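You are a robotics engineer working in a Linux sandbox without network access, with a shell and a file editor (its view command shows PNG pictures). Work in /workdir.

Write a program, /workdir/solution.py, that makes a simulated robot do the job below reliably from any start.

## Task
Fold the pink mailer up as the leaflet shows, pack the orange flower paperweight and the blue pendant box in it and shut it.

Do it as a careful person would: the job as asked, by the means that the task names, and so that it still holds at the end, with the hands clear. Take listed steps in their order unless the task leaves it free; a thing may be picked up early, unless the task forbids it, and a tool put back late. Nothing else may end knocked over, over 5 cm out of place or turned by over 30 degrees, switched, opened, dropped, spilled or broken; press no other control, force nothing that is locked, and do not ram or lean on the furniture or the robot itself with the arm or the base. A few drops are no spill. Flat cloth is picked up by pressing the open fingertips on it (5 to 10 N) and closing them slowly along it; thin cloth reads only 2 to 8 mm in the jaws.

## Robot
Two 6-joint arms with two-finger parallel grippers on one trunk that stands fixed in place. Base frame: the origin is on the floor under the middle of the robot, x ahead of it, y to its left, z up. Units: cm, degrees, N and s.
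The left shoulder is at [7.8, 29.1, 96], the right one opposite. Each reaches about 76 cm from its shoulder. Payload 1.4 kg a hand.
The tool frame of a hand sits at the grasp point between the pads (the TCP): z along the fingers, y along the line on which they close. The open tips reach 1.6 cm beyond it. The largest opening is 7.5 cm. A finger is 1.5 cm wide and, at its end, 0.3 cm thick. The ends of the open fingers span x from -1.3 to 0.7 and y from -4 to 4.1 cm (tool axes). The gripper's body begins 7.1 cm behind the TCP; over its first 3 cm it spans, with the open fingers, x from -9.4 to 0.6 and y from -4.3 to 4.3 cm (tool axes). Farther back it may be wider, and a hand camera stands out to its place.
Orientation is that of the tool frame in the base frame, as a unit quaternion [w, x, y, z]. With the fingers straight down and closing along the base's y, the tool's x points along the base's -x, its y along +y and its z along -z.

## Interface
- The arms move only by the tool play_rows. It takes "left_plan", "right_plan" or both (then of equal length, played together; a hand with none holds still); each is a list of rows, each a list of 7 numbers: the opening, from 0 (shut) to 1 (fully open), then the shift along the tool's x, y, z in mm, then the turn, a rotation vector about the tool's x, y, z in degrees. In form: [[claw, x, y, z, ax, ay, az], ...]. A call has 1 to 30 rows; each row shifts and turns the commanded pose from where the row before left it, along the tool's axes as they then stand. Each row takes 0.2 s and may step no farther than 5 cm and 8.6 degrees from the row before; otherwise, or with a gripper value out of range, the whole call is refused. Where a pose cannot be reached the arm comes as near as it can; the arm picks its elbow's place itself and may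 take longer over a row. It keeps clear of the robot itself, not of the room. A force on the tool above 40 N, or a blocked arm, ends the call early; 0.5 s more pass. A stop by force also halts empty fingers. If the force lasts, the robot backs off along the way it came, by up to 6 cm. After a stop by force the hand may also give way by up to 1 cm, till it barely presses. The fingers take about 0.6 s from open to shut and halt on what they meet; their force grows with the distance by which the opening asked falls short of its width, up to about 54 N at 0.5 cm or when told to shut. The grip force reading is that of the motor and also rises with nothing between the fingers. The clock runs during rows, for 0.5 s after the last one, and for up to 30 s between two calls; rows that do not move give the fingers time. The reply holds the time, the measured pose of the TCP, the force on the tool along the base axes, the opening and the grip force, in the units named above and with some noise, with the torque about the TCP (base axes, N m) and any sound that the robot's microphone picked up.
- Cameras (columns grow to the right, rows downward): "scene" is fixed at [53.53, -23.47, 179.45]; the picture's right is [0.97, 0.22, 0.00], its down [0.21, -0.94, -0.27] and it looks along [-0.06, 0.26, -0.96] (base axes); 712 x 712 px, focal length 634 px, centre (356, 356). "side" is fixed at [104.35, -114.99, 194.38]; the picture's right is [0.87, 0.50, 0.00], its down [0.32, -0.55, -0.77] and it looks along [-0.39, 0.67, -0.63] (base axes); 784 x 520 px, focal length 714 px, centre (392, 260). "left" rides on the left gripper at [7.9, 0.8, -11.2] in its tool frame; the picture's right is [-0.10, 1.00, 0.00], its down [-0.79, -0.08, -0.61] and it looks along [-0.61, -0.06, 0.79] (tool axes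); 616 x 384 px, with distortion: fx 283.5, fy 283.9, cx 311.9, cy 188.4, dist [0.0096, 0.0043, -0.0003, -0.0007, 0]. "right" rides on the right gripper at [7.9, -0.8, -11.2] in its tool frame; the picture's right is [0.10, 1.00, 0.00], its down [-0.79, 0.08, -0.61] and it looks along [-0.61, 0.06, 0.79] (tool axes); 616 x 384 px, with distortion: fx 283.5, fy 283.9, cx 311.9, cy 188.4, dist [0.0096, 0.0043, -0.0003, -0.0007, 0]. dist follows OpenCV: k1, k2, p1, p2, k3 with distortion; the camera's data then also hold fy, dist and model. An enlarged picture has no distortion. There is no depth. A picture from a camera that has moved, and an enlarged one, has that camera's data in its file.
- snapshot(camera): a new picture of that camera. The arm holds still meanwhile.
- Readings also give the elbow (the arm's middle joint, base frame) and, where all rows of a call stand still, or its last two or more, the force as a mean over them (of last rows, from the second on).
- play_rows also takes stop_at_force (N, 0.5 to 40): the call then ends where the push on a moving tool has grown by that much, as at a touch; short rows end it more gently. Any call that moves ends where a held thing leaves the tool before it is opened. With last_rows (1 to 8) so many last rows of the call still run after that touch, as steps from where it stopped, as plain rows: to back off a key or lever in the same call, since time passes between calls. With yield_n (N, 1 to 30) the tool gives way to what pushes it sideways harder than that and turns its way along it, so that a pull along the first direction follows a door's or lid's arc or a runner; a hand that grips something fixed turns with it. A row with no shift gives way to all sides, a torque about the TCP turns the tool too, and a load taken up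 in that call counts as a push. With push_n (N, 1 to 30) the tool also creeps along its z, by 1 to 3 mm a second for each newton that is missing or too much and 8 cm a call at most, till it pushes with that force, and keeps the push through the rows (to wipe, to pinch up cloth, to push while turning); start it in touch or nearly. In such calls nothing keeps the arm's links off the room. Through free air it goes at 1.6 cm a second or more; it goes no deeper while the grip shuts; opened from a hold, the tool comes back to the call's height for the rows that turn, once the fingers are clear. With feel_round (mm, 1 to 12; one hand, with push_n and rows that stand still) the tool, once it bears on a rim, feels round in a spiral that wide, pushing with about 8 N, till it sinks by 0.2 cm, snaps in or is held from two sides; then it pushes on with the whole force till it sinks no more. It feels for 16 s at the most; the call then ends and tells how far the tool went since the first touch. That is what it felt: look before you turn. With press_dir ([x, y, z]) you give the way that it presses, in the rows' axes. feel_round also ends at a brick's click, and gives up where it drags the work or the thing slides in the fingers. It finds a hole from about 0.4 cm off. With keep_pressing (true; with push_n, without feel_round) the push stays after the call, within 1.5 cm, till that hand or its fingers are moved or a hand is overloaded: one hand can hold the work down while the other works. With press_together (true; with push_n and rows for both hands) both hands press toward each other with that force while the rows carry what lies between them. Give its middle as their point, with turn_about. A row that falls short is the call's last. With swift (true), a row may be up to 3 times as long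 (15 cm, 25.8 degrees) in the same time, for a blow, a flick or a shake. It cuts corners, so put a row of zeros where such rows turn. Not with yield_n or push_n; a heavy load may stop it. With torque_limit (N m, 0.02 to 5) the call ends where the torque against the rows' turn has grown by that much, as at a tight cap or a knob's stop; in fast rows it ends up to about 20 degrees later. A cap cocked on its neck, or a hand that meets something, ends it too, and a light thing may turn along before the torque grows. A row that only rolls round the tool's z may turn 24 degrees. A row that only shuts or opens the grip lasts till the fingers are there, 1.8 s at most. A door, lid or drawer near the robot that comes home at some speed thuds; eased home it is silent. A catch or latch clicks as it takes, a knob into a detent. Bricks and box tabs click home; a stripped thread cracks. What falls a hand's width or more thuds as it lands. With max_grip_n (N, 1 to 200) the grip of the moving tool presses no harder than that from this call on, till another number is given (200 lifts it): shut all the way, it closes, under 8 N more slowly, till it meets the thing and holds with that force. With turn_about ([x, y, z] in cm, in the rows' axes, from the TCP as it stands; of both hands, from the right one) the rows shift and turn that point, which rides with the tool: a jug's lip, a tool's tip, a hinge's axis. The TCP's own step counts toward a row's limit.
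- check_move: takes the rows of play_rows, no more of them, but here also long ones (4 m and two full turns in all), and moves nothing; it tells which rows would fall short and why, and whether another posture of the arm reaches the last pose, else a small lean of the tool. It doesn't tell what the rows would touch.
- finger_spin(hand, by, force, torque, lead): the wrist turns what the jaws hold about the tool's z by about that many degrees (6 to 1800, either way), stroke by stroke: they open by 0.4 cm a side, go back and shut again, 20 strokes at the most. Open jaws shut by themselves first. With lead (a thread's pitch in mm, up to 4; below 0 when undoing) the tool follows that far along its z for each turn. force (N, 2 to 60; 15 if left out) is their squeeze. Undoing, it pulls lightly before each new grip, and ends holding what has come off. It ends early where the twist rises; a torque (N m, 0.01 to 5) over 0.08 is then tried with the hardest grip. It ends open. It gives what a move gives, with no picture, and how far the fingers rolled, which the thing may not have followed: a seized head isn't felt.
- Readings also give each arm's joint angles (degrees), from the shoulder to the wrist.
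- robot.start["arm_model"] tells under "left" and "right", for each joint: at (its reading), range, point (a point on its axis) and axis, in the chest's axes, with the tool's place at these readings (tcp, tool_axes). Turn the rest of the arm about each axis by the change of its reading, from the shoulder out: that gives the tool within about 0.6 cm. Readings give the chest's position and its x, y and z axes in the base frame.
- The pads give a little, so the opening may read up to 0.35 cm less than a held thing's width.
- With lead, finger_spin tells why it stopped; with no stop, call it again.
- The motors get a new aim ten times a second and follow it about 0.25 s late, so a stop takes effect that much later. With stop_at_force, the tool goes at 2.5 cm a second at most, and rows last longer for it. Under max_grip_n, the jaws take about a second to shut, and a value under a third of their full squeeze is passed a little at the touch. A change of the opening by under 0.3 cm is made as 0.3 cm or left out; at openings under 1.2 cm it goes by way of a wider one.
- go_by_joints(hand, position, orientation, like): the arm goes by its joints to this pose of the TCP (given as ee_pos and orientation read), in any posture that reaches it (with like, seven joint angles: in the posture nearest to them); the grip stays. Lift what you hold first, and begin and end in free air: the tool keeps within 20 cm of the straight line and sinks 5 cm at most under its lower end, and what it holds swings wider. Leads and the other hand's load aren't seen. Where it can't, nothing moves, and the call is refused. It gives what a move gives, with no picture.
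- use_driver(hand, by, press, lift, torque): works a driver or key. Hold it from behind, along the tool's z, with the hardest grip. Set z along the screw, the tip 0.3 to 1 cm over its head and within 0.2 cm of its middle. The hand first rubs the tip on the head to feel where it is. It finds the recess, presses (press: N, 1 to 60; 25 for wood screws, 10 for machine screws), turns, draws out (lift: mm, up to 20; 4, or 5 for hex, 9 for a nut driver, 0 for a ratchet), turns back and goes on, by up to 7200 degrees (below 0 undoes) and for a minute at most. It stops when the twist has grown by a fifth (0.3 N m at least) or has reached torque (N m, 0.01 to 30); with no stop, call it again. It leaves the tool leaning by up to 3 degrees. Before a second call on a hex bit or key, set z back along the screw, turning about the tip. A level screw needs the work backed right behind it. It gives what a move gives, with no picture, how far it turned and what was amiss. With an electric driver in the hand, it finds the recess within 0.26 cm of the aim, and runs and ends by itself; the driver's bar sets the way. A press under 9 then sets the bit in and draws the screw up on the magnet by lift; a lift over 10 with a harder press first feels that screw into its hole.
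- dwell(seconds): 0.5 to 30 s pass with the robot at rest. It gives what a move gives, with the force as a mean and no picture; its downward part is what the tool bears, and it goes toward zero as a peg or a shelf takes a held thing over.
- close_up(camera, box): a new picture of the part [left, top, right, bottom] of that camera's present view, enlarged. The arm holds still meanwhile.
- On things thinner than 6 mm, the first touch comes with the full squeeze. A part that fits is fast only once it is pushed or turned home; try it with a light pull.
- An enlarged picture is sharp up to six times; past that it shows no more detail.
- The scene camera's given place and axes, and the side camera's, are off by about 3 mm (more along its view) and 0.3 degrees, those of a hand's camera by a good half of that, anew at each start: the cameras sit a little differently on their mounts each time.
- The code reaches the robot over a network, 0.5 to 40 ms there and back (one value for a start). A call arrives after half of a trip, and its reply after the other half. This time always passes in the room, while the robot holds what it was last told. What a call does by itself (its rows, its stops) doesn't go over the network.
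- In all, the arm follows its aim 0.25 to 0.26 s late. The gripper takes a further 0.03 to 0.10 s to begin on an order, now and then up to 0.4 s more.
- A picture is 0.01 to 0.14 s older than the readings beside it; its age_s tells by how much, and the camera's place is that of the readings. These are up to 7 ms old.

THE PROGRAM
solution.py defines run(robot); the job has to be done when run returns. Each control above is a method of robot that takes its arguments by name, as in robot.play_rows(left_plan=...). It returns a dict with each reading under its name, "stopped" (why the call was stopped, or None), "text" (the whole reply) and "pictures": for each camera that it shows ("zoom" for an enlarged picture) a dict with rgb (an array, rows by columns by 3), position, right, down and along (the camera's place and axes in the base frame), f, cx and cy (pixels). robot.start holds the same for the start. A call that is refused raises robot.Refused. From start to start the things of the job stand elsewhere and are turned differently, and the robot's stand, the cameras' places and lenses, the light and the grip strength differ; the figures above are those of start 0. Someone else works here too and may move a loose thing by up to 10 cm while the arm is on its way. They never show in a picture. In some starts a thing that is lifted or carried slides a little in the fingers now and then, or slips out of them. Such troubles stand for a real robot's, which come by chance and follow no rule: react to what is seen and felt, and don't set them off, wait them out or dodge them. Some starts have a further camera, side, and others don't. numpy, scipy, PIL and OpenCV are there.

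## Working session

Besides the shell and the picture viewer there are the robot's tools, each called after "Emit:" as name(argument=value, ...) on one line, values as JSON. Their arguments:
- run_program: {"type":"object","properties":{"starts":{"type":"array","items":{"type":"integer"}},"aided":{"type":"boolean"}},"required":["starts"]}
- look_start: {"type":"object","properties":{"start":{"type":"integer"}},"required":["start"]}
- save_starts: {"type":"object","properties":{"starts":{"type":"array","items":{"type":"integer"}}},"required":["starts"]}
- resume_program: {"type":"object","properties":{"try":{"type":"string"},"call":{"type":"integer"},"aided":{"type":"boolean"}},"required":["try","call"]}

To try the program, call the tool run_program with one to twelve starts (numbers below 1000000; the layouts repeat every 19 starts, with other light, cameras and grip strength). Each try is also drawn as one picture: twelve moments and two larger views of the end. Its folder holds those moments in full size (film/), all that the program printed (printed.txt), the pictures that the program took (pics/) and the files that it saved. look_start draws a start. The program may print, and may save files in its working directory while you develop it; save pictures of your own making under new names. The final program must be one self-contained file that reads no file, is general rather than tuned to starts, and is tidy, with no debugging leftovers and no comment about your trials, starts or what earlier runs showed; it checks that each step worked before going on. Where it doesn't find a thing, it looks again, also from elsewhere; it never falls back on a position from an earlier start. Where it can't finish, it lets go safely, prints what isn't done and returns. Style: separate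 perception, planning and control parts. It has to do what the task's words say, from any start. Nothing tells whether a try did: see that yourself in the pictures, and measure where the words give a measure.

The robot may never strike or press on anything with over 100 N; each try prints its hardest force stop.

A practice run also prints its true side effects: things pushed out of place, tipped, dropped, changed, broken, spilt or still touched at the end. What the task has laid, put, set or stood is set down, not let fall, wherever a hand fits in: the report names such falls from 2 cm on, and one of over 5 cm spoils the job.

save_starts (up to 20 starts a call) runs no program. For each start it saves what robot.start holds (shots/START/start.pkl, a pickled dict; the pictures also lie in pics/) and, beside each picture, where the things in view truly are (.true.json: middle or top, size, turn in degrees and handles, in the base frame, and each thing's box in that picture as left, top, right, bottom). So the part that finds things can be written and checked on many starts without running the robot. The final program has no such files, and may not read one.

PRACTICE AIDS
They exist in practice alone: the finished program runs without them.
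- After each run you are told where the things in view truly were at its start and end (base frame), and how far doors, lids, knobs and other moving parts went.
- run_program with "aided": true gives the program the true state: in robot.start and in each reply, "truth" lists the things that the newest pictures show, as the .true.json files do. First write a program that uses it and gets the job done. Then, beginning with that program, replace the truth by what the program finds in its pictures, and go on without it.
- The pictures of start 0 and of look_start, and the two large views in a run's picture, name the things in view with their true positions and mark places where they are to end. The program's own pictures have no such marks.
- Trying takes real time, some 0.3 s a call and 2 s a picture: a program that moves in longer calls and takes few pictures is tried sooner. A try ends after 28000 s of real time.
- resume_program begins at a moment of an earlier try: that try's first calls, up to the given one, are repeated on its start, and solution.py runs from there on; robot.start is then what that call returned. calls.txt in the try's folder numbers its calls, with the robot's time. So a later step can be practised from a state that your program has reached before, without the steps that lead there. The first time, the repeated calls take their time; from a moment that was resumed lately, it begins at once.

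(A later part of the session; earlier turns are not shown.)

```bash
cd /workdir && wc -l src/*.py && ls runs | tail -20
```

```text
   203 src/a_geom.py
   120 src/b_eyes.py
    96 src/b_model.py
   281 src/b_sight.py
   110 src/b_things.py
   251 src/c_plan.py
   211 src/d_ctrl.py
    15 src/dev1.py
    44 src/dev2.py
    55 src/dev3.py
    95 src/dev4.py
    30 src/e1.py
    23 src/e10.py
     9 src/e11.py
    20 src/e12.py
     9 src/e13.py
    27 src/e14.py
    20 src/e15.py
    10 src/e16.py
    14 src/e17.py
    10 src/e18.py
     8 src/e19.py
    25 src/e2.py
    11 src/e20.py
    11 src/e21.py
     7 src/e22.py
     9 src/e23.py
     7 src/e24.py
     5 src/e25.py
     6 src/e26.py
     4 src/e27.py
     9 src/e28.py
     4 src/e29.py
    18 src/e3.py
    22 src/e30.py
    10 src/e31.py
    28 src/e32.py
    32 src/e33.py
    39 src/e34.py
    46 src/e35.py
    44 src/e36.py
    25 src/e4.py
     7 src/e40.py
     6 src/e41.py
    10 src/e42.py
     4 src/e43.py
     4 src/e44.py
    24 src/e5.py
    16 src/e6.py
     8 src/e7.py
    26 src/e8.py
     6 src/e9.py
   195 src/e_move.py
   127 src/e_order.py
   468 src/e_steps.py
   108 src/extra1.py
   360 src/f_skills.py
   287 src/g_job.py
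    26 src/kin0.py
    46 src/lib0.py
   117 src/lib1.py
   505 src/x_lab.py
  4373 total
097_start65
097_start67
097_start69
097_start72
097_start74
097_start75
100_start65
101_start74
102_start76
102_start77
102_start78
102_start79
102_start80
102_start81
102_start82
102_start83
102_start84
102_start85
102_start86
102_start87
```

```bash
cd /workdir && cat src/d_ctrl.py
```

```text
# ============================================================================ control


class Arm:
    """Turns aims into rows, making up for the joints' offsets, friction and give."""

    def __init__(self, hand, reading):
        self.hand, self.misreading = hand, Misreading(hand)
        self.rub = np.zeros(6)  # where each joint is in its dead band, from -1 to 1
        self.adrift = True  # whether its command is known only roughly
        self.read(reading)
        self.restart(self.gap)

    def read(self, reading):
        R = Rotation.from_quat(np.roll(reading[self.hand + "_orientation"], -1)).as_matrix()
        self.read_pose = reading[self.hand + "_ee_pos"] + R @ TIP, R
        self.read_joints = inverse(self.hand, *self.read_pose)[0]
        self.gap = reading[self.hand + "_finger_gap"]
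        self.grip = reading[self.hand + "_gripper_force"]
        self.force = np.array(reading[self.hand + "_ft_force"])

    def restart(self, gap):
        """The command has become the measured pose."""
        self.command, self.aim = self.read_pose, Pose(*self.pose, gap)

    def learn(self, misreading):
        aim = self.misreading.reading(self.aim.tip, self.aim.R)
        self.misreading, self.aim = misreading, Pose(*misreading.true_pose(aim), self.aim.gap)

    @property
    def joints(self):
        return self.read_joints - JOINT_PLAY * self.rub

    @property
    def pose(self):
        return self.misreading.true_pose(self.joints)

    @property
    def tip(self):
        return self.pose[0]

    @property
    def aim_joints(self):
        return inverse(self.hand, self.aim.tip, self.aim.R)[0]

    @property
    def at_rest(self):
        return np.abs(self.aim_joints - REST).max() < 1

    def balls(self):
        return arm_balls(self.hand, self.aim_joints, self.aim.gap)

    def rows_to_joints(self, q, gap):
        tip, R = forward(self.hand, q)
        rows = []
        while True:
            now, axes = self.command
            shift = axes.T @ ((tip - R @ TIP) - (now - axes @ TIP))
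            twist = rot_log(axes.T @ R)
            share = 1 / max(np.linalg.norm(shift) / 4.95, np.linalg.norm(twist) / 8.5, 1)
            turned = axes @ rot_exp(twist * share)
            self.command = now - axes @ TIP + axes @ shift * share + turned @ TIP, turned
            rows.append([float(x) for x in (np.clip(gap / FULL_GAP, 0, 1), *shift * share * 10, *twist * share)])
            if share == 1:
                return rows

    def take_back(self, rows):
        """Rows that were made ready haven't been played."""
        tip, R = self.command
        centre = tip - R @ TIP
        for row in rows[::-1]:
            R = R @ rot_exp(row[4:]).T
            centre = centre - R @ row[1:4] / 10
        self.command, self.aim = (centre + R @ TIP, R), Pose(*self.pose, self.aim.gap)

    def deflection(self, pose):
        """The joints' readings at a pose, and by how much its load bends the joints."""
        q = self.misreading.reading(pose.tip, pose.R)
        return q, give(self.hand, q, pose.load)

    def compliance(self):
        """The fingertips' give, in cm for a newton."""
        J = np.degrees(jacobian(self.hand, self.aim_joints)[:3])
        return J @ (J / JOINT_STIFFNESS).T / 100

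    def rows_to(self, pose):
        (q, bend), (q_before, bend_before) = self.deflection(pose), self.deflection(self.aim)
        self.rub = np.clip(self.rub + (q - q_before + 0.3 * (bend - bend_before)) / 0.12, -1, 1)
        self.aim = pose
        return self.rows_to_joints(q + (JOINT_FRICTION + JOINT_PLAY) * self.rub + bend, pose.gap)

    def rows_along(self, poses, step=3.0, swing=6.0):
        rows = []
        for pose in poses:
            a = self.aim
            twist = rot_log(a.R.T @ pose.R)
            count = max(np.linalg.norm(pose.tip - a.tip) / step, np.linalg.norm(twist) / swing, np.linalg.norm((pose.load - a.load)[:3]) / 4, 1)
            for t in np.linspace(0, 1, int(np.ceil(count - 1e-6)) + 1)[1:]:
                rows += self.rows_to(a.toward(pose, t))
        return rows

    def rows_through(self, postures, gap):
        rows = []
        for q in postures:
            start = self.aim_joints
            tips, R = forward(self.hand, np.linspace(start, q, 9))
            travel = np.linalg.norm(np.diff(tips, axis=0), axis=1).max() / 4.2
            swing = np.linalg.norm(rot_log(transpose(R[:-1]) @ R[1:]), axis=1).max() / 7.6
            for between in np.linspace(start, q, int(8 * max(travel, swing)) + 2)[1:]:
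                rows += self.rows_to(Pose(*forward(self.hand, between), gap))
        return rows

    def rows_to_trim(self):
        """A nudge that takes each joint the last bit through its friction."""
        error = self.misreading.reading(self.aim.tip, self.aim.R) - self.joints
        command, way = inverse(self.hand, *self.command)[0], np.sign(error)
        held = np.maximum((command - self.read_joints) * way, 0.7 * JOINT_FRICTION)
        off = np.abs(error) > [0.08, 0.1, 0.1, 0.2, 0.2, 0.5]
        self.rub = np.where(off, way, self.rub)
        return self.rows_to_joints(np.where(off, self.read_joints + error + way * held, command), self.aim.gap)


class Body:
    """Both arms, and the calls that move them."""

    def __init__(self, robot):
        self.robot, self.heard = robot, ""
        self.arms = {hand: Arm(hand, robot.start) for hand in SIDE}

    def note(self, reading):
        self.heard += "".join(line for line in reading["text"].splitlines() if line.startswith("heard"))
        for arm in self.arms.values():
            if arm.hand + "_ee_pos" in reading:
                arm.read(reading)
        return reading

    def play(self, plans, **options):
        """Plays rows; tells whether they ran to their end, or were stopped because something left the jaws."""
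        count = max(map(len, plans.values()))
        plans = {hand: rows + [[rows[-1][0], 0, 0, 0, 0, 0, 0]] * (count - len(rows)) for hand, rows in plans.items()}
        for first in range(0, count, 30):
            try:
                reply = self.note(self.robot.play_rows(**{hand + "_plan": rows[first:first + 30] for hand, rows in plans.items()}, **options))
            except self.robot.Refused as refusal:
                for hand, rows in plans.items():
                    self.arms[hand].take_back(rows[first:])
                raise Stuck(str(refusal))
            if reply["stopped"]:
                for arm in self.arms.values():
                    arm.restart(arm.aim.gap)
                    arm.adrift = True
                if "left the tool" in reply["text"]:
                    return False
                raise Stuck("an arm was stopped by what it met")
            if short := dict(re.findall(r"(left|right) hand out of reach\D*(\d+)", reply["text"])):
                for hand, rows in plans.items():
                    self.arms[hand].take_back(rows[first + min(map(int, short.values())) - (hand in short):])
                    self.arms[hand].adrift |= hand in short
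                raise Stuck("an arm fell short")
        return True

    def send_afresh(self, hand):
        """Sends an arm in free air to its aim outright, when it isn't known just where rows have left its command."""
        arm = self.arms[hand]
        tip, R = forward(hand, arm.misreading.reading(arm.aim.tip, arm.aim.R))
        self.note(self.robot.go_by_joints(hand=hand, position=list(tip - R @ TIP), orientation=list(np.roll(Rotation.from_matrix(R).as_quat(), 1))))
        arm.command, arm.adrift = (tip, R), False

    def move(self, hand, poses, step=3.0, swing=6.0, **options):
        return self.play({hand: self.arms[hand].rows_along(poses, step, swing)}, **options)

    def set_jaws(self, hand, gap, force=200):
        """Opens or shuts the jaws with the arm still, and waits till they are there or hold something."""
        arm = self.arms[hand]
        arm.aim = arm.aim.but(gap=gap)
        for _ in range(3):
            self.play({hand: [[gap / FULL_GAP, 0, 0, 0, 0, 0, 0]] * 3}, max_grip_n=force)
            if abs(arm.gap - gap) < 0.2 or arm.grip > min(force / 2, 20):
                return

    def trim(self, hand, tolerance=0.12, tries=2):
        arm = self.arms[hand]
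        for _ in range(tries):
            if np.linalg.norm(arm.tip - arm.aim.tip) > tolerance:
                self.play({hand: arm.rows_to_trim()})

    def move_both(self, routes, step):
        """Leads both hands through their poses, in step with each other."""
        plans = {hand: [] for hand in routes}
        for poses in zip(*routes.values()):
            legs = {hand: (self.arms[hand].aim, pose) for hand, pose in zip(routes, poses)}
            count = max(max(np.linalg.norm(b.tip - a.tip) / step, np.linalg.norm(rot_log(a.R.T @ b.R)) / 5, np.linalg.norm(b.load - a.load) / 3) for a, b in legs.values())
            for share in np.linspace(0, 1, int(count) + 2)[1:]:
                for hand, (a, b) in legs.items():
                    plans[hand] += self.arms[hand].rows_to(a.toward(b, share))
        return self.play(plans)

    def travel(self, scene, hand, pose, cargo=None):
        """Takes a hand through free air to a pose; the jaws change their opening where there is most room for that."""
        arm = self.arms[hand]
        goal = inverse(hand, pose.tip, pose.R)[0]
        gap = arm.aim.gap if np.abs(goal - REST).max() < 1 else pose.gap
        width = arm.gap if cargo is not None else gap if arm.at_rest else max(gap, arm.gap)
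        way = plan_transit(scene, hand, arm.aim_joints, goal, width, self.arms[OTHER[hand]].balls(), cargo)
        if not self.play({hand: arm.rows_through(way, gap) + arm.rows_to(pose) + arm.rows_to(pose)}):
            raise Stuck(f"something left the {hand} hand on its way")

    def wait(self, seconds):
        self.note(self.robot.dwell(seconds=seconds))
```

```bash
cd /workdir && cat src/f_skills.py
```

```text
# ============================================================================ control: skills

EMPTY = 0.1  # what shut jaws read with nothing between them
BACK_OFF = -4.5 * Z  # in the hand's axes


class Hands(Body):
    """Carries out plans."""

    def __init__(self, robot):
        super().__init__(robot)
        self.eyes = Eyes(robot, self.arms)
        self.helper, self.held, self.pinching, self.way_back = None, None, False, BACK_OFF
        self.failures = 0  # of the step in hand
        self.locked = set()  # the sides whose tabs have clicked home

    def approach(self, scene, hand, pose):
        """Brings a hand near the mailer, and makes sure that this hasn't been moved meanwhile."""
        self.travel(scene, hand, pose)
        if self.failures < 3 and not self.helper and not self.eyes.in_place(scene.mailer):
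            raise Moved("the mailer isn't where it was")

    def rest(self, scene):
        """Takes both arms out of the way, the upper one first."""
        for hand in sorted(SIDE, key=lambda hand: -self.arms[hand].tip[2]) * 3:
            arm = self.arms[hand]
            try:
                if not arm.at_rest:
                    self.travel(scene, hand, Pose(*forward(hand, REST), FULL_GAP))
                if arm.adrift:
                    self.send_afresh(hand)
            except (Stuck, self.robot.Refused):
                with suppress(Stuck):
                    self.move(hand, [arm.aim.but(3 * Z - 3 * arm.aim.R[:, 2], load=NO_LOAD)], step=1.5)

    def release(self, scene):
        """Frees both hands from whatever they hold or press on, the helping one last."""
        for hand in sorted(SIDE, key=lambda hand: hand == self.helper):
            arm = self.arms[hand]
            if scene.distance(arm.tip) < 5:
                with suppress(Stuck):
                    self.let_go(hand, min(max(arm.gap + 1.5, 3), FULL_GAP))
        self.helper = None

    def enter(self, hand, poses, step=1.0):
        """Leads a hand exactly through poses at which it should meet nothing yet."""
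        arm = self.arms[hand]
        self.trim(hand, 0.3, 1)
        self.move(hand, [*poses, poses[-1]], step)
        if np.linalg.norm(arm.tip - arm.aim.tip) > 1.8:
            raise Stuck(f"the {hand} hand met something on its way in")
        self.trim(hand, 0.3, 1)

    def pinch(self, hand, force, thickness=CARD):
        """Shuts the jaws on card, and makes sure that they have it."""
        self.set_jaws(hand, 0, force)
        if not EMPTY < self.arms[hand].gap < thickness + 0.5:
            raise Stuck(f"the {hand} hand missed the card")

    def take_hold(self, scene, plan):
        hand, hold, poses = OTHER[plan.hand], plan.hold, plan.hold_poses
        self.approach(scene, hand, poses[0])
        self.helper, self.way_back = hand, (poses[0].tip - poses[1].tip) @ poses[1].R
        self.enter(hand, poses[1:2], 1.2)
        gap = 0 if hold.pinch else poses[1].gap
        if hold.pinch:
            self.pinch(hand, hold.pinch, hold.thickness)
        turning = [pose.but(gap=0) for pose in poses[2:5] if pose.load.any()]
        self.move(hand, [poses[1].but(gap=gap, load=-hold.press * Z), *turning], step=0.6, swing=3)
        self.held, self.pinching = self.arms[hand].aim, bool(hold.pinch)

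    def let_go(self, hand, gap=PINCH_GAP, way=BACK_OFF):
        """Unloads a hand, opens it if it is shut on something, and draws it back."""
        arm = self.arms[hand]
        pose = arm.aim.but(load=NO_LOAD)
        if hand == self.helper:
            self.helper, way = None, self.way_back
        if arm.gap > EMPTY and pose.gap < arm.gap - 0.1:
            self.move(hand, [pose] + [pose.but(gap=gap)] * 3, max_grip_n=200)
            pose = pose.but(gap=gap)
        self.move(hand, [pose, pose.but(pose.R @ way)], step=1.5)

    def work(self, hand, poses, step=1.0, swing=4.0, share=1.0, **options):
        """Moves the working hand, on past stops for card that leaves the jaws, while a helping hand takes up its sideways push."""
        arm = self.arms[hand]
        for _ in range(4):
            plans = {name: [] for name in (hand, self.helper) if name}
            for pose in poses:
                rows = arm.rows_along([pose], step, swing)
                plans[hand] += rows
                if self.helper:
                    plans[self.helper] += self.rows_to_resist(pose.tip, -share * pose.load[:3] * [1, 1, 0], len(rows))
            if self.play(plans, **options):
                return
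            poses = poses[np.argmin([pose.distance(arm.aim.but(gap=arm.gap)) for pose in poses]):]

    def rows_to_resist(self, point, push, count):
        """Rows in which the helping hand builds up a push that acts at a point."""
        helper, held = self.arms[self.helper], self.held
        twist = np.cross(point - held.tip, push) * self.pinching
        loads = np.linspace(helper.aim.load, np.r_[push[:2], held.load[2], twist], count + 1)[1:]
        return [row for load in loads for row in helper.rows_to(held.but(load=load))]

    def steer(self, hand, poses, most, tolerance=0.3, tries=2, step=1.0):
        """Leads the fingertips through poses, pushing harder, up to a limit, where they lag behind."""
        arm, extra = self.arms[hand], np.zeros(3)
        for pose in poses:
            for _ in range(tries + 2 * (pose is poses[-1])):
                load = pose.load[:3] + extra
                load *= min(1, most / max(np.linalg.norm(load), 1e-6))
                self.work(hand, [pose.but(load=load)], step)
                lag = pose.tip - arm.tip
                extra = load - pose.load[:3] + 0.7 * np.linalg.solve(arm.compliance() + 0.08 * np.eye(3), lag)
                if np.linalg.norm(lag) < tolerance:
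                    break

    def slide_in(self, hand, poses, most):
        """Slides the fingertips through poses, easing them off the table where they jam on it; gives the lag that is left."""
        arm, load = self.arms[hand], np.zeros(3)
        self.move(hand, poses, step=0.9)
        for _ in range(5):
            lag = poses[-1].tip - arm.tip
            if np.linalg.norm(lag) < 0.45:
                break
            load += lag * [1.1, 1.1, 2.8]
            load *= min(1, most / np.linalg.norm(load))
            self.work(hand, [poses[-1].but(load=load)])
        return np.linalg.norm(poses[-1].tip - arm.tip)

    def push_along(self, hand, poses, pushes, force, lead=5):
        """Pushes the fingertips along a path, aiming just ahead of them, and harder, up to the given pushes, where they stall."""
        arm, path = self.arms[hand], finely([pose.but(load=push) for pose, push in zip(poses, pushes)], 0.25)
        tips, last = np.array([pose.tip for pose in path]), len(path) - 1
        at, push, aside, stalls = 0, force, np.zeros(3), 0
        while at < last - 1 and stalls < 6:
            aim = min(at + lead, last)
            way = unit(path[at].load[:3])
            self.work(hand, [path[aim].but(load=push * way + aside)], step=1.3, swing=6)
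            now = at + np.linalg.norm(tips[at:aim + 8] - arm.tip, axis=1).argmin()
            off, tangent = tips[now] - arm.tip, unit(tips[min(now + 2, last)] - tips[max(now - 2, 0)])
            aside = 0.7 * aside + 0.5 * np.linalg.solve(arm.compliance() + 0.08 * np.eye(3), off - tangent * (off @ tangent))
            aside /= max(np.linalg.norm(aside) / 2.5, 1)
            push = np.clip(push + 2.2 * (0.8 - min((now - at) / (aim - at), 1.3)), 0, np.linalg.norm(path[now].load))
            stalls = 0 if now > at + 1 else stalls + 1
            at = now
        return at >= last - 3

    def lift_edge(self, scene, plan):
        hand, low = plan.hand, plan.poses[1]
        down = -STRADDLE_PRESS * Z

        def rolled(angle, share=1.0):
            T = turn(plan.along, angle)
            tip = plan.foot + T @ (low.tip - plan.foot)
            return Pose(tip, T @ low.R, 0, np.r_[down, share * np.cross(plan.foot - tip, down)])

        self.approach(scene, hand, plan.poses[0])
        self.move(hand, [low.but(0.4 * Z), low.but(0.4 * Z)], step=1)
        self.trim(hand)
        self.move(hand, [low.but(load=-4 * Z), low.but(load=down)], step=1)
        self.set_jaws(hand, 0, (16, 19, 14)[self.failures % 3])
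        self.move(hand, [rolled(0, share) for share in (0.3, 0.6, 0.8, 1)] + [rolled(angle) for angle in np.arange(2.5, plan.roll + 2.6, 2.5)])
        self.wait(3)
        last, gap = self.arms[hand].aim, min(self.arms[hand].gap + 0.7, FULL_GAP)
        easing = [last.but(gap=gap + share * (FULL_GAP - gap), load=(1 - share) * last.load) for share in (0, 0, 0.15, 0.3, 0.45, 0.6, 0.8, 1)]
        self.move(hand, [*easing, plan.poses[-1].but(gap=FULL_GAP)], step=1.5, max_grip_n=200)

    def sweep(self, scene, plan):
        """Folds a panel well past its place and holds it there, so that it springs back to its place."""
        hand, entry = plan.hand, len(plan.poses) - len(plan.angles)
        self.take_hold(scene, plan)
        self.travel(scene, hand, plan.poses[0])
        self.trim(hand, 0.3, 1)
        if self.slide_in(hand, plan.poses[1:entry], 2 * plan.force + 2) > 1.6:
            raise Stuck(f"the fingertips didn't get behind the {plan.panel}")
        self.push_along(hand, plan.poses[entry - 1:], plan.pushes[:1] + plan.pushes, plan.force)
        self.wait(10)
        clear = np.abs(plan.angles - (SPRING_BACK * plan.angles[-1] - 22)).argmin()
        back = plan.poses[entry + clear:-1][::-1]
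        self.work(hand, [*back, back[-1].but(-0.5 * unit(plan.pushes[clear]) - 5 * back[-1].R[:, 2])], step=1.5)
        self.let_go(self.helper)

    def turn_pinched(self, hand, poses, grip, swing):
        """Pinches card at the first pose, turns it through the others, holds it there, and lets go of it on the way back."""
        self.pinch(hand, grip)
        turning = [pose.but(gap=0) for pose in poses[1:]]
        self.work(hand, turning, step=0.6, swing=swing)
        self.wait(10)
        self.work(hand, turning[-2:-4:-1], step=0.6, swing=swing)
        self.let_go(hand, poses[0].gap)

    def turn_by_ear(self, scene, plan):
        self.take_hold(scene, plan)
        for mailer, poses in plan.strokes:
            self.travel(scene.having(mailer), plan.hand, poses[0])
            self.enter(plan.hand, poses[1:3], 0.9)
            self.turn_pinched(plan.hand, poses[2:], 45, 3)
        self.let_go(self.helper)

    def turn_flap(self, scene, plan):
        self.take_hold(scene, plan)
        self.travel(scene, plan.hand, plan.poses[0])
        self.enter(plan.hand, plan.poses[1:2], 1.2)
        self.turn_pinched(plan.hand, plan.poses[1:], 35, 4)
        self.let_go(self.helper)

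    def squeeze_flap(self, scene, plan):
        hand, poses = plan.hand, plan.poses
        if plan.hold:
            self.take_hold(scene, plan)
        self.approach(scene, hand, poses[0])
        self.trim(hand)
        self.work(hand, poses[1:plan.shut], step=0.5, max_grip_n=20)
        self.steer(hand, poses[plan.shut - 1:plan.shut], 9, tolerance=0.45)
        self.work(hand, [poses[plan.shut]] * 3 + poses[plan.shut:plan.held + 1], step=0.6, swing=3, max_grip_n=25)
        self.wait(10)
        self.work(hand, [pose for pose in poses[plan.held + 1:] for _ in range(2)], max_grip_n=200)
        if plan.hold:
            self.let_go(self.helper)

    def shut_lid(self, scene, plan):
        hand, (above, near, *closing, away) = plan.hand, plan.poses
        self.approach(scene, hand, above)
        self.trim(hand)
        self.move(hand, [near], step=0.6, max_grip_n=25)
        self.steer(hand, closing, 9, step=0.4)
        self.work(hand, [closing[-1].but(load=-force * Z) for force in (10, 10, 18, 18)])
        self.wait(10)
        self.work(hand, [closing[-1].but(load=NO_LOAD)] + [away.but(-3.7 * Z)] * 3 + [away], max_grip_n=200)

    def crease_top(self, scene, plan, slip):
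        hand, poses = plan.hand, [pose.but(slip) for pose in plan.creasing]
        inward = -scene.mailer.way(outward(hand), 0)
        self.travel(scene, hand, poses[0])
        self.trim(hand, 0.3, 1)
        self.move(hand, poses[1:3], step=1)
        self.steer(hand, poses[3:4], 5)
        outer, top, inner = side_flap(hand)
        slip = self.eyes.slip(scene.mailer.folded({outer: 10, top: 9, inner: 33}))
        poses = [pose.but(slip) for pose in poses]
        self.steer(hand, poses[4:-1], 5)
        presses = [poses[-2].but(load=side * inward - down * Z) for down, side in ((6, 3), (12, 6), (18, 9), (24, 10), (28, 8))]
        self.work(hand, [pose for press in presses for pose in (press, press)] + [poses[-1].but(load=3 * inward - 26 * Z)], share=0.7)
        self.wait(10)
        last = poses[-1]
        self.work(hand, [last, last.but(2 * Z), last.but(3 * Z - 4 * last.R[:, 2])])

    def roll_in(self, scene, plan, slip):
        """Rolls a creased side flap in and rocks the jaws on it; tells whether its tab clicked home."""
        hand, arm = plan.hand, self.arms[plan.hand]
        self.travel(scene, hand, plan.rolling[0].but(slip))
        self.trim(hand)
        self.steer(hand, [pose.but(slip) for pose in plan.rolling[1:]], 6, step=0.6)
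        self.heard = ""
        level, tilted = (pose.but(slip) for pose in plan.rocking)
        for grip in (12, 15, 19, 15):
            if plan.propped and grip == 15:  # the back ear has to make way for the wall's top
                self.held = self.held.turned(scene.mailer.at(0, HALF_DEPTH), turn(scene.mailer.way(1, 0), 4))
            self.work(hand, [tilted.but(gap=arm.gap + 0.6)] * 2, swing=3, max_grip_n=200)
            self.work(hand, [tilted] * 3, max_grip_n=grip)
            for _ in range(2):  # one stroke lifts the tab over the base, the other sinks it into its slot
                self.work(hand, [level.but((arm.tip - level.tip) * Z + 0.2 * Z, load=level.load + np.r_[3 * Z, 0, 0, 0])] * 2, swing=2)
                self.work(hand, [tilted.but(load=tilted.load - np.r_[1.5 * Z, 0, 0, 0])] * 2, swing=2)
                if "click" in self.heard:
                    break
            if "click" in self.heard:
                break
        self.work(hand, [level.but(load=NO_LOAD)], swing=2)
        self.let_go(hand)
        return "click" in self.heard

    def fold_side(self, scene, plan):
        """Creases and rolls in a side flap, following the mailer where it slides meanwhile."""
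        self.take_hold(scene, plan)
        standing = scene.mailer.folded({BACK: PROPPED} if plan.propped else {})

        def followed():
            slip = self.eyes.slip(standing)
            return scene.having(standing.put(standing.place + slip)), plan, slip

        if plan.creasing:
            self.crease_top(*followed())
            standing = standing.folded(dict(zip(side_flap(plan.hand), CREASED)))
        if self.roll_in(*followed()):
            self.locked.add(plan.hand)
        self.let_go(self.helper)

    def shift(self, scene, plan):
        hand, poses = plan.hand, plan.poses
        self.approach(scene, hand, poses[0])
        self.enter(hand, poses[1:2], 1.5)
        self.pinch(hand, 20)
        self.move(hand, [pose.but(gap=0) for pose in poses[2:]], step=1.5, swing=4)
        self.let_go(hand, way=(poses[0].tip - poses[1].tip) @ poses[1].R)

    def pull_out(self, scene, plan):
        hand, (above, *sliding) = plan.hand, plan.poses
        pull = np.r_[TABLE_FRICTION * 2 * DRAG_PRESS * unit(sliding[-1].tip - sliding[0].tip), 0, 0, 0]
        self.take_hold(scene, plan)
        self.travel(scene, hand, above)
        self.move(hand, [sliding[0].but(load=NO_LOAD), sliding[0]] + [pose.but(load=pose.load + pull) for pose in sliding + sliding[-1:]], step=0.5)
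        self.let_go(hand)
        self.let_go(self.helper)

    def drag(self, scene, plan, press=DRAG_PRESS):
        routes = {"left": plan.poses, "right": plan.hold_poses}
        self.travel(scene, "left", routes["left"][0])
        self.approach(scene, "right", routes["right"][0])

        def pressed(poses):
            sliding = [b.but(load=press * (TABLE_FRICTION * unit(b.tip - a.tip) - Z)) for a, b in zip(poses[1:], poses[2:])]
            return [poses[1], poses[1].but(load=-press * Z), *sliding, sliding[-1], poses[-1], poses[-1].but(3 * Z)]

        self.move_both({hand: pressed(poses) for hand, poses in routes.items()}, step=0.8)

    def take_item(self, scene, plan, spot):
        """Grips an item, after looking on the way down whether it is still in its place; gives the hand's pose."""
        hand, item, arm = plan.hand, plan.item, self.arms[plan.hand]
        above, take = plan.poses[:2]
        self.travel(scene, hand, above)
        for lower in (take.but(2.8 * Z), None):
            seen = spot(self.eyes.view(hand), item.name) or spot(self.eyes.view("scene"), item.name)
            off = np.inf if seen is None else np.linalg.norm(seen.foot - item.foot)
            if self.failures < (5 if seen else 2) and (seen or lower) and (off > 1.5 or item.name == BOX and abs(wrap(seen.yaw - item.yaw, 180)) > 12):
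                raise Moved(f"the {item.name} isn't where it was")
            if off < 1.5:
                take = plan.poses[1].but(take.R[:, 1] * ((seen.foot - item.foot) @ take.R[:, 1]))
            self.move(hand, [take.but(2.8 * Z) if lower else take] * 2, step=1.5 if lower else 0.8)
            self.trim(hand, 0.15 if lower else 0.2, 1 + bool(lower))
        if arm.tip[2] < take.tip[2] + 0.7:
            self.set_jaws(hand, 0, 14)
        if arm.aim.gap or not plan.is_held(arm.gap):
            self.move(hand, [take] * 3 + [above], step=1.5, max_grip_n=200)
            raise Stuck(f"the jaws missed the {item.name}")
        return take

    def carry(self, scene, plan, spot):
        """Takes an item and sets it down: in its new place, or back in the old one if the way there is barred."""
        hand, arm = plan.hand, self.arms[plan.hand]
        above, _, over, put = plan.poses
        take = self.take_item(scene, plan, spot)
        holds = lambda: plan.is_held(arm.gap)
        for high, low in ((over, put), (above, take)):
            with suppress(Stuck):
                self.move(hand, [arm.aim.but(max(above.tip[2] - arm.aim.tip[2], 0) * Z, gap=0)], step=1.5)
                if holds():
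                    self.travel(plan.others, hand, high.but(gap=0), plan.cargo)
                    self.trim(hand, 0.2, 1)
                if holds():
                    return self.set_down(hand, low)
        raise Stuck(f"the {plan.item.name} " + ("can't be set down" if holds() else "slipped out"))

    def set_down(self, hand, pose):
        arm = self.arms[hand]
        self.move(hand, [pose.but(gap=0), pose.but(gap=0, load=-2 * Z)], step=0.8)
        free = pose.but(gap=min(arm.gap + 1.1, FULL_GAP))
        self.move(hand, [free] * 3, max_grip_n=200)
        self.move(hand, [free.but((TABLE + CARRYING + 0.5 - pose.tip[2]) * Z)], step=1.2)
```

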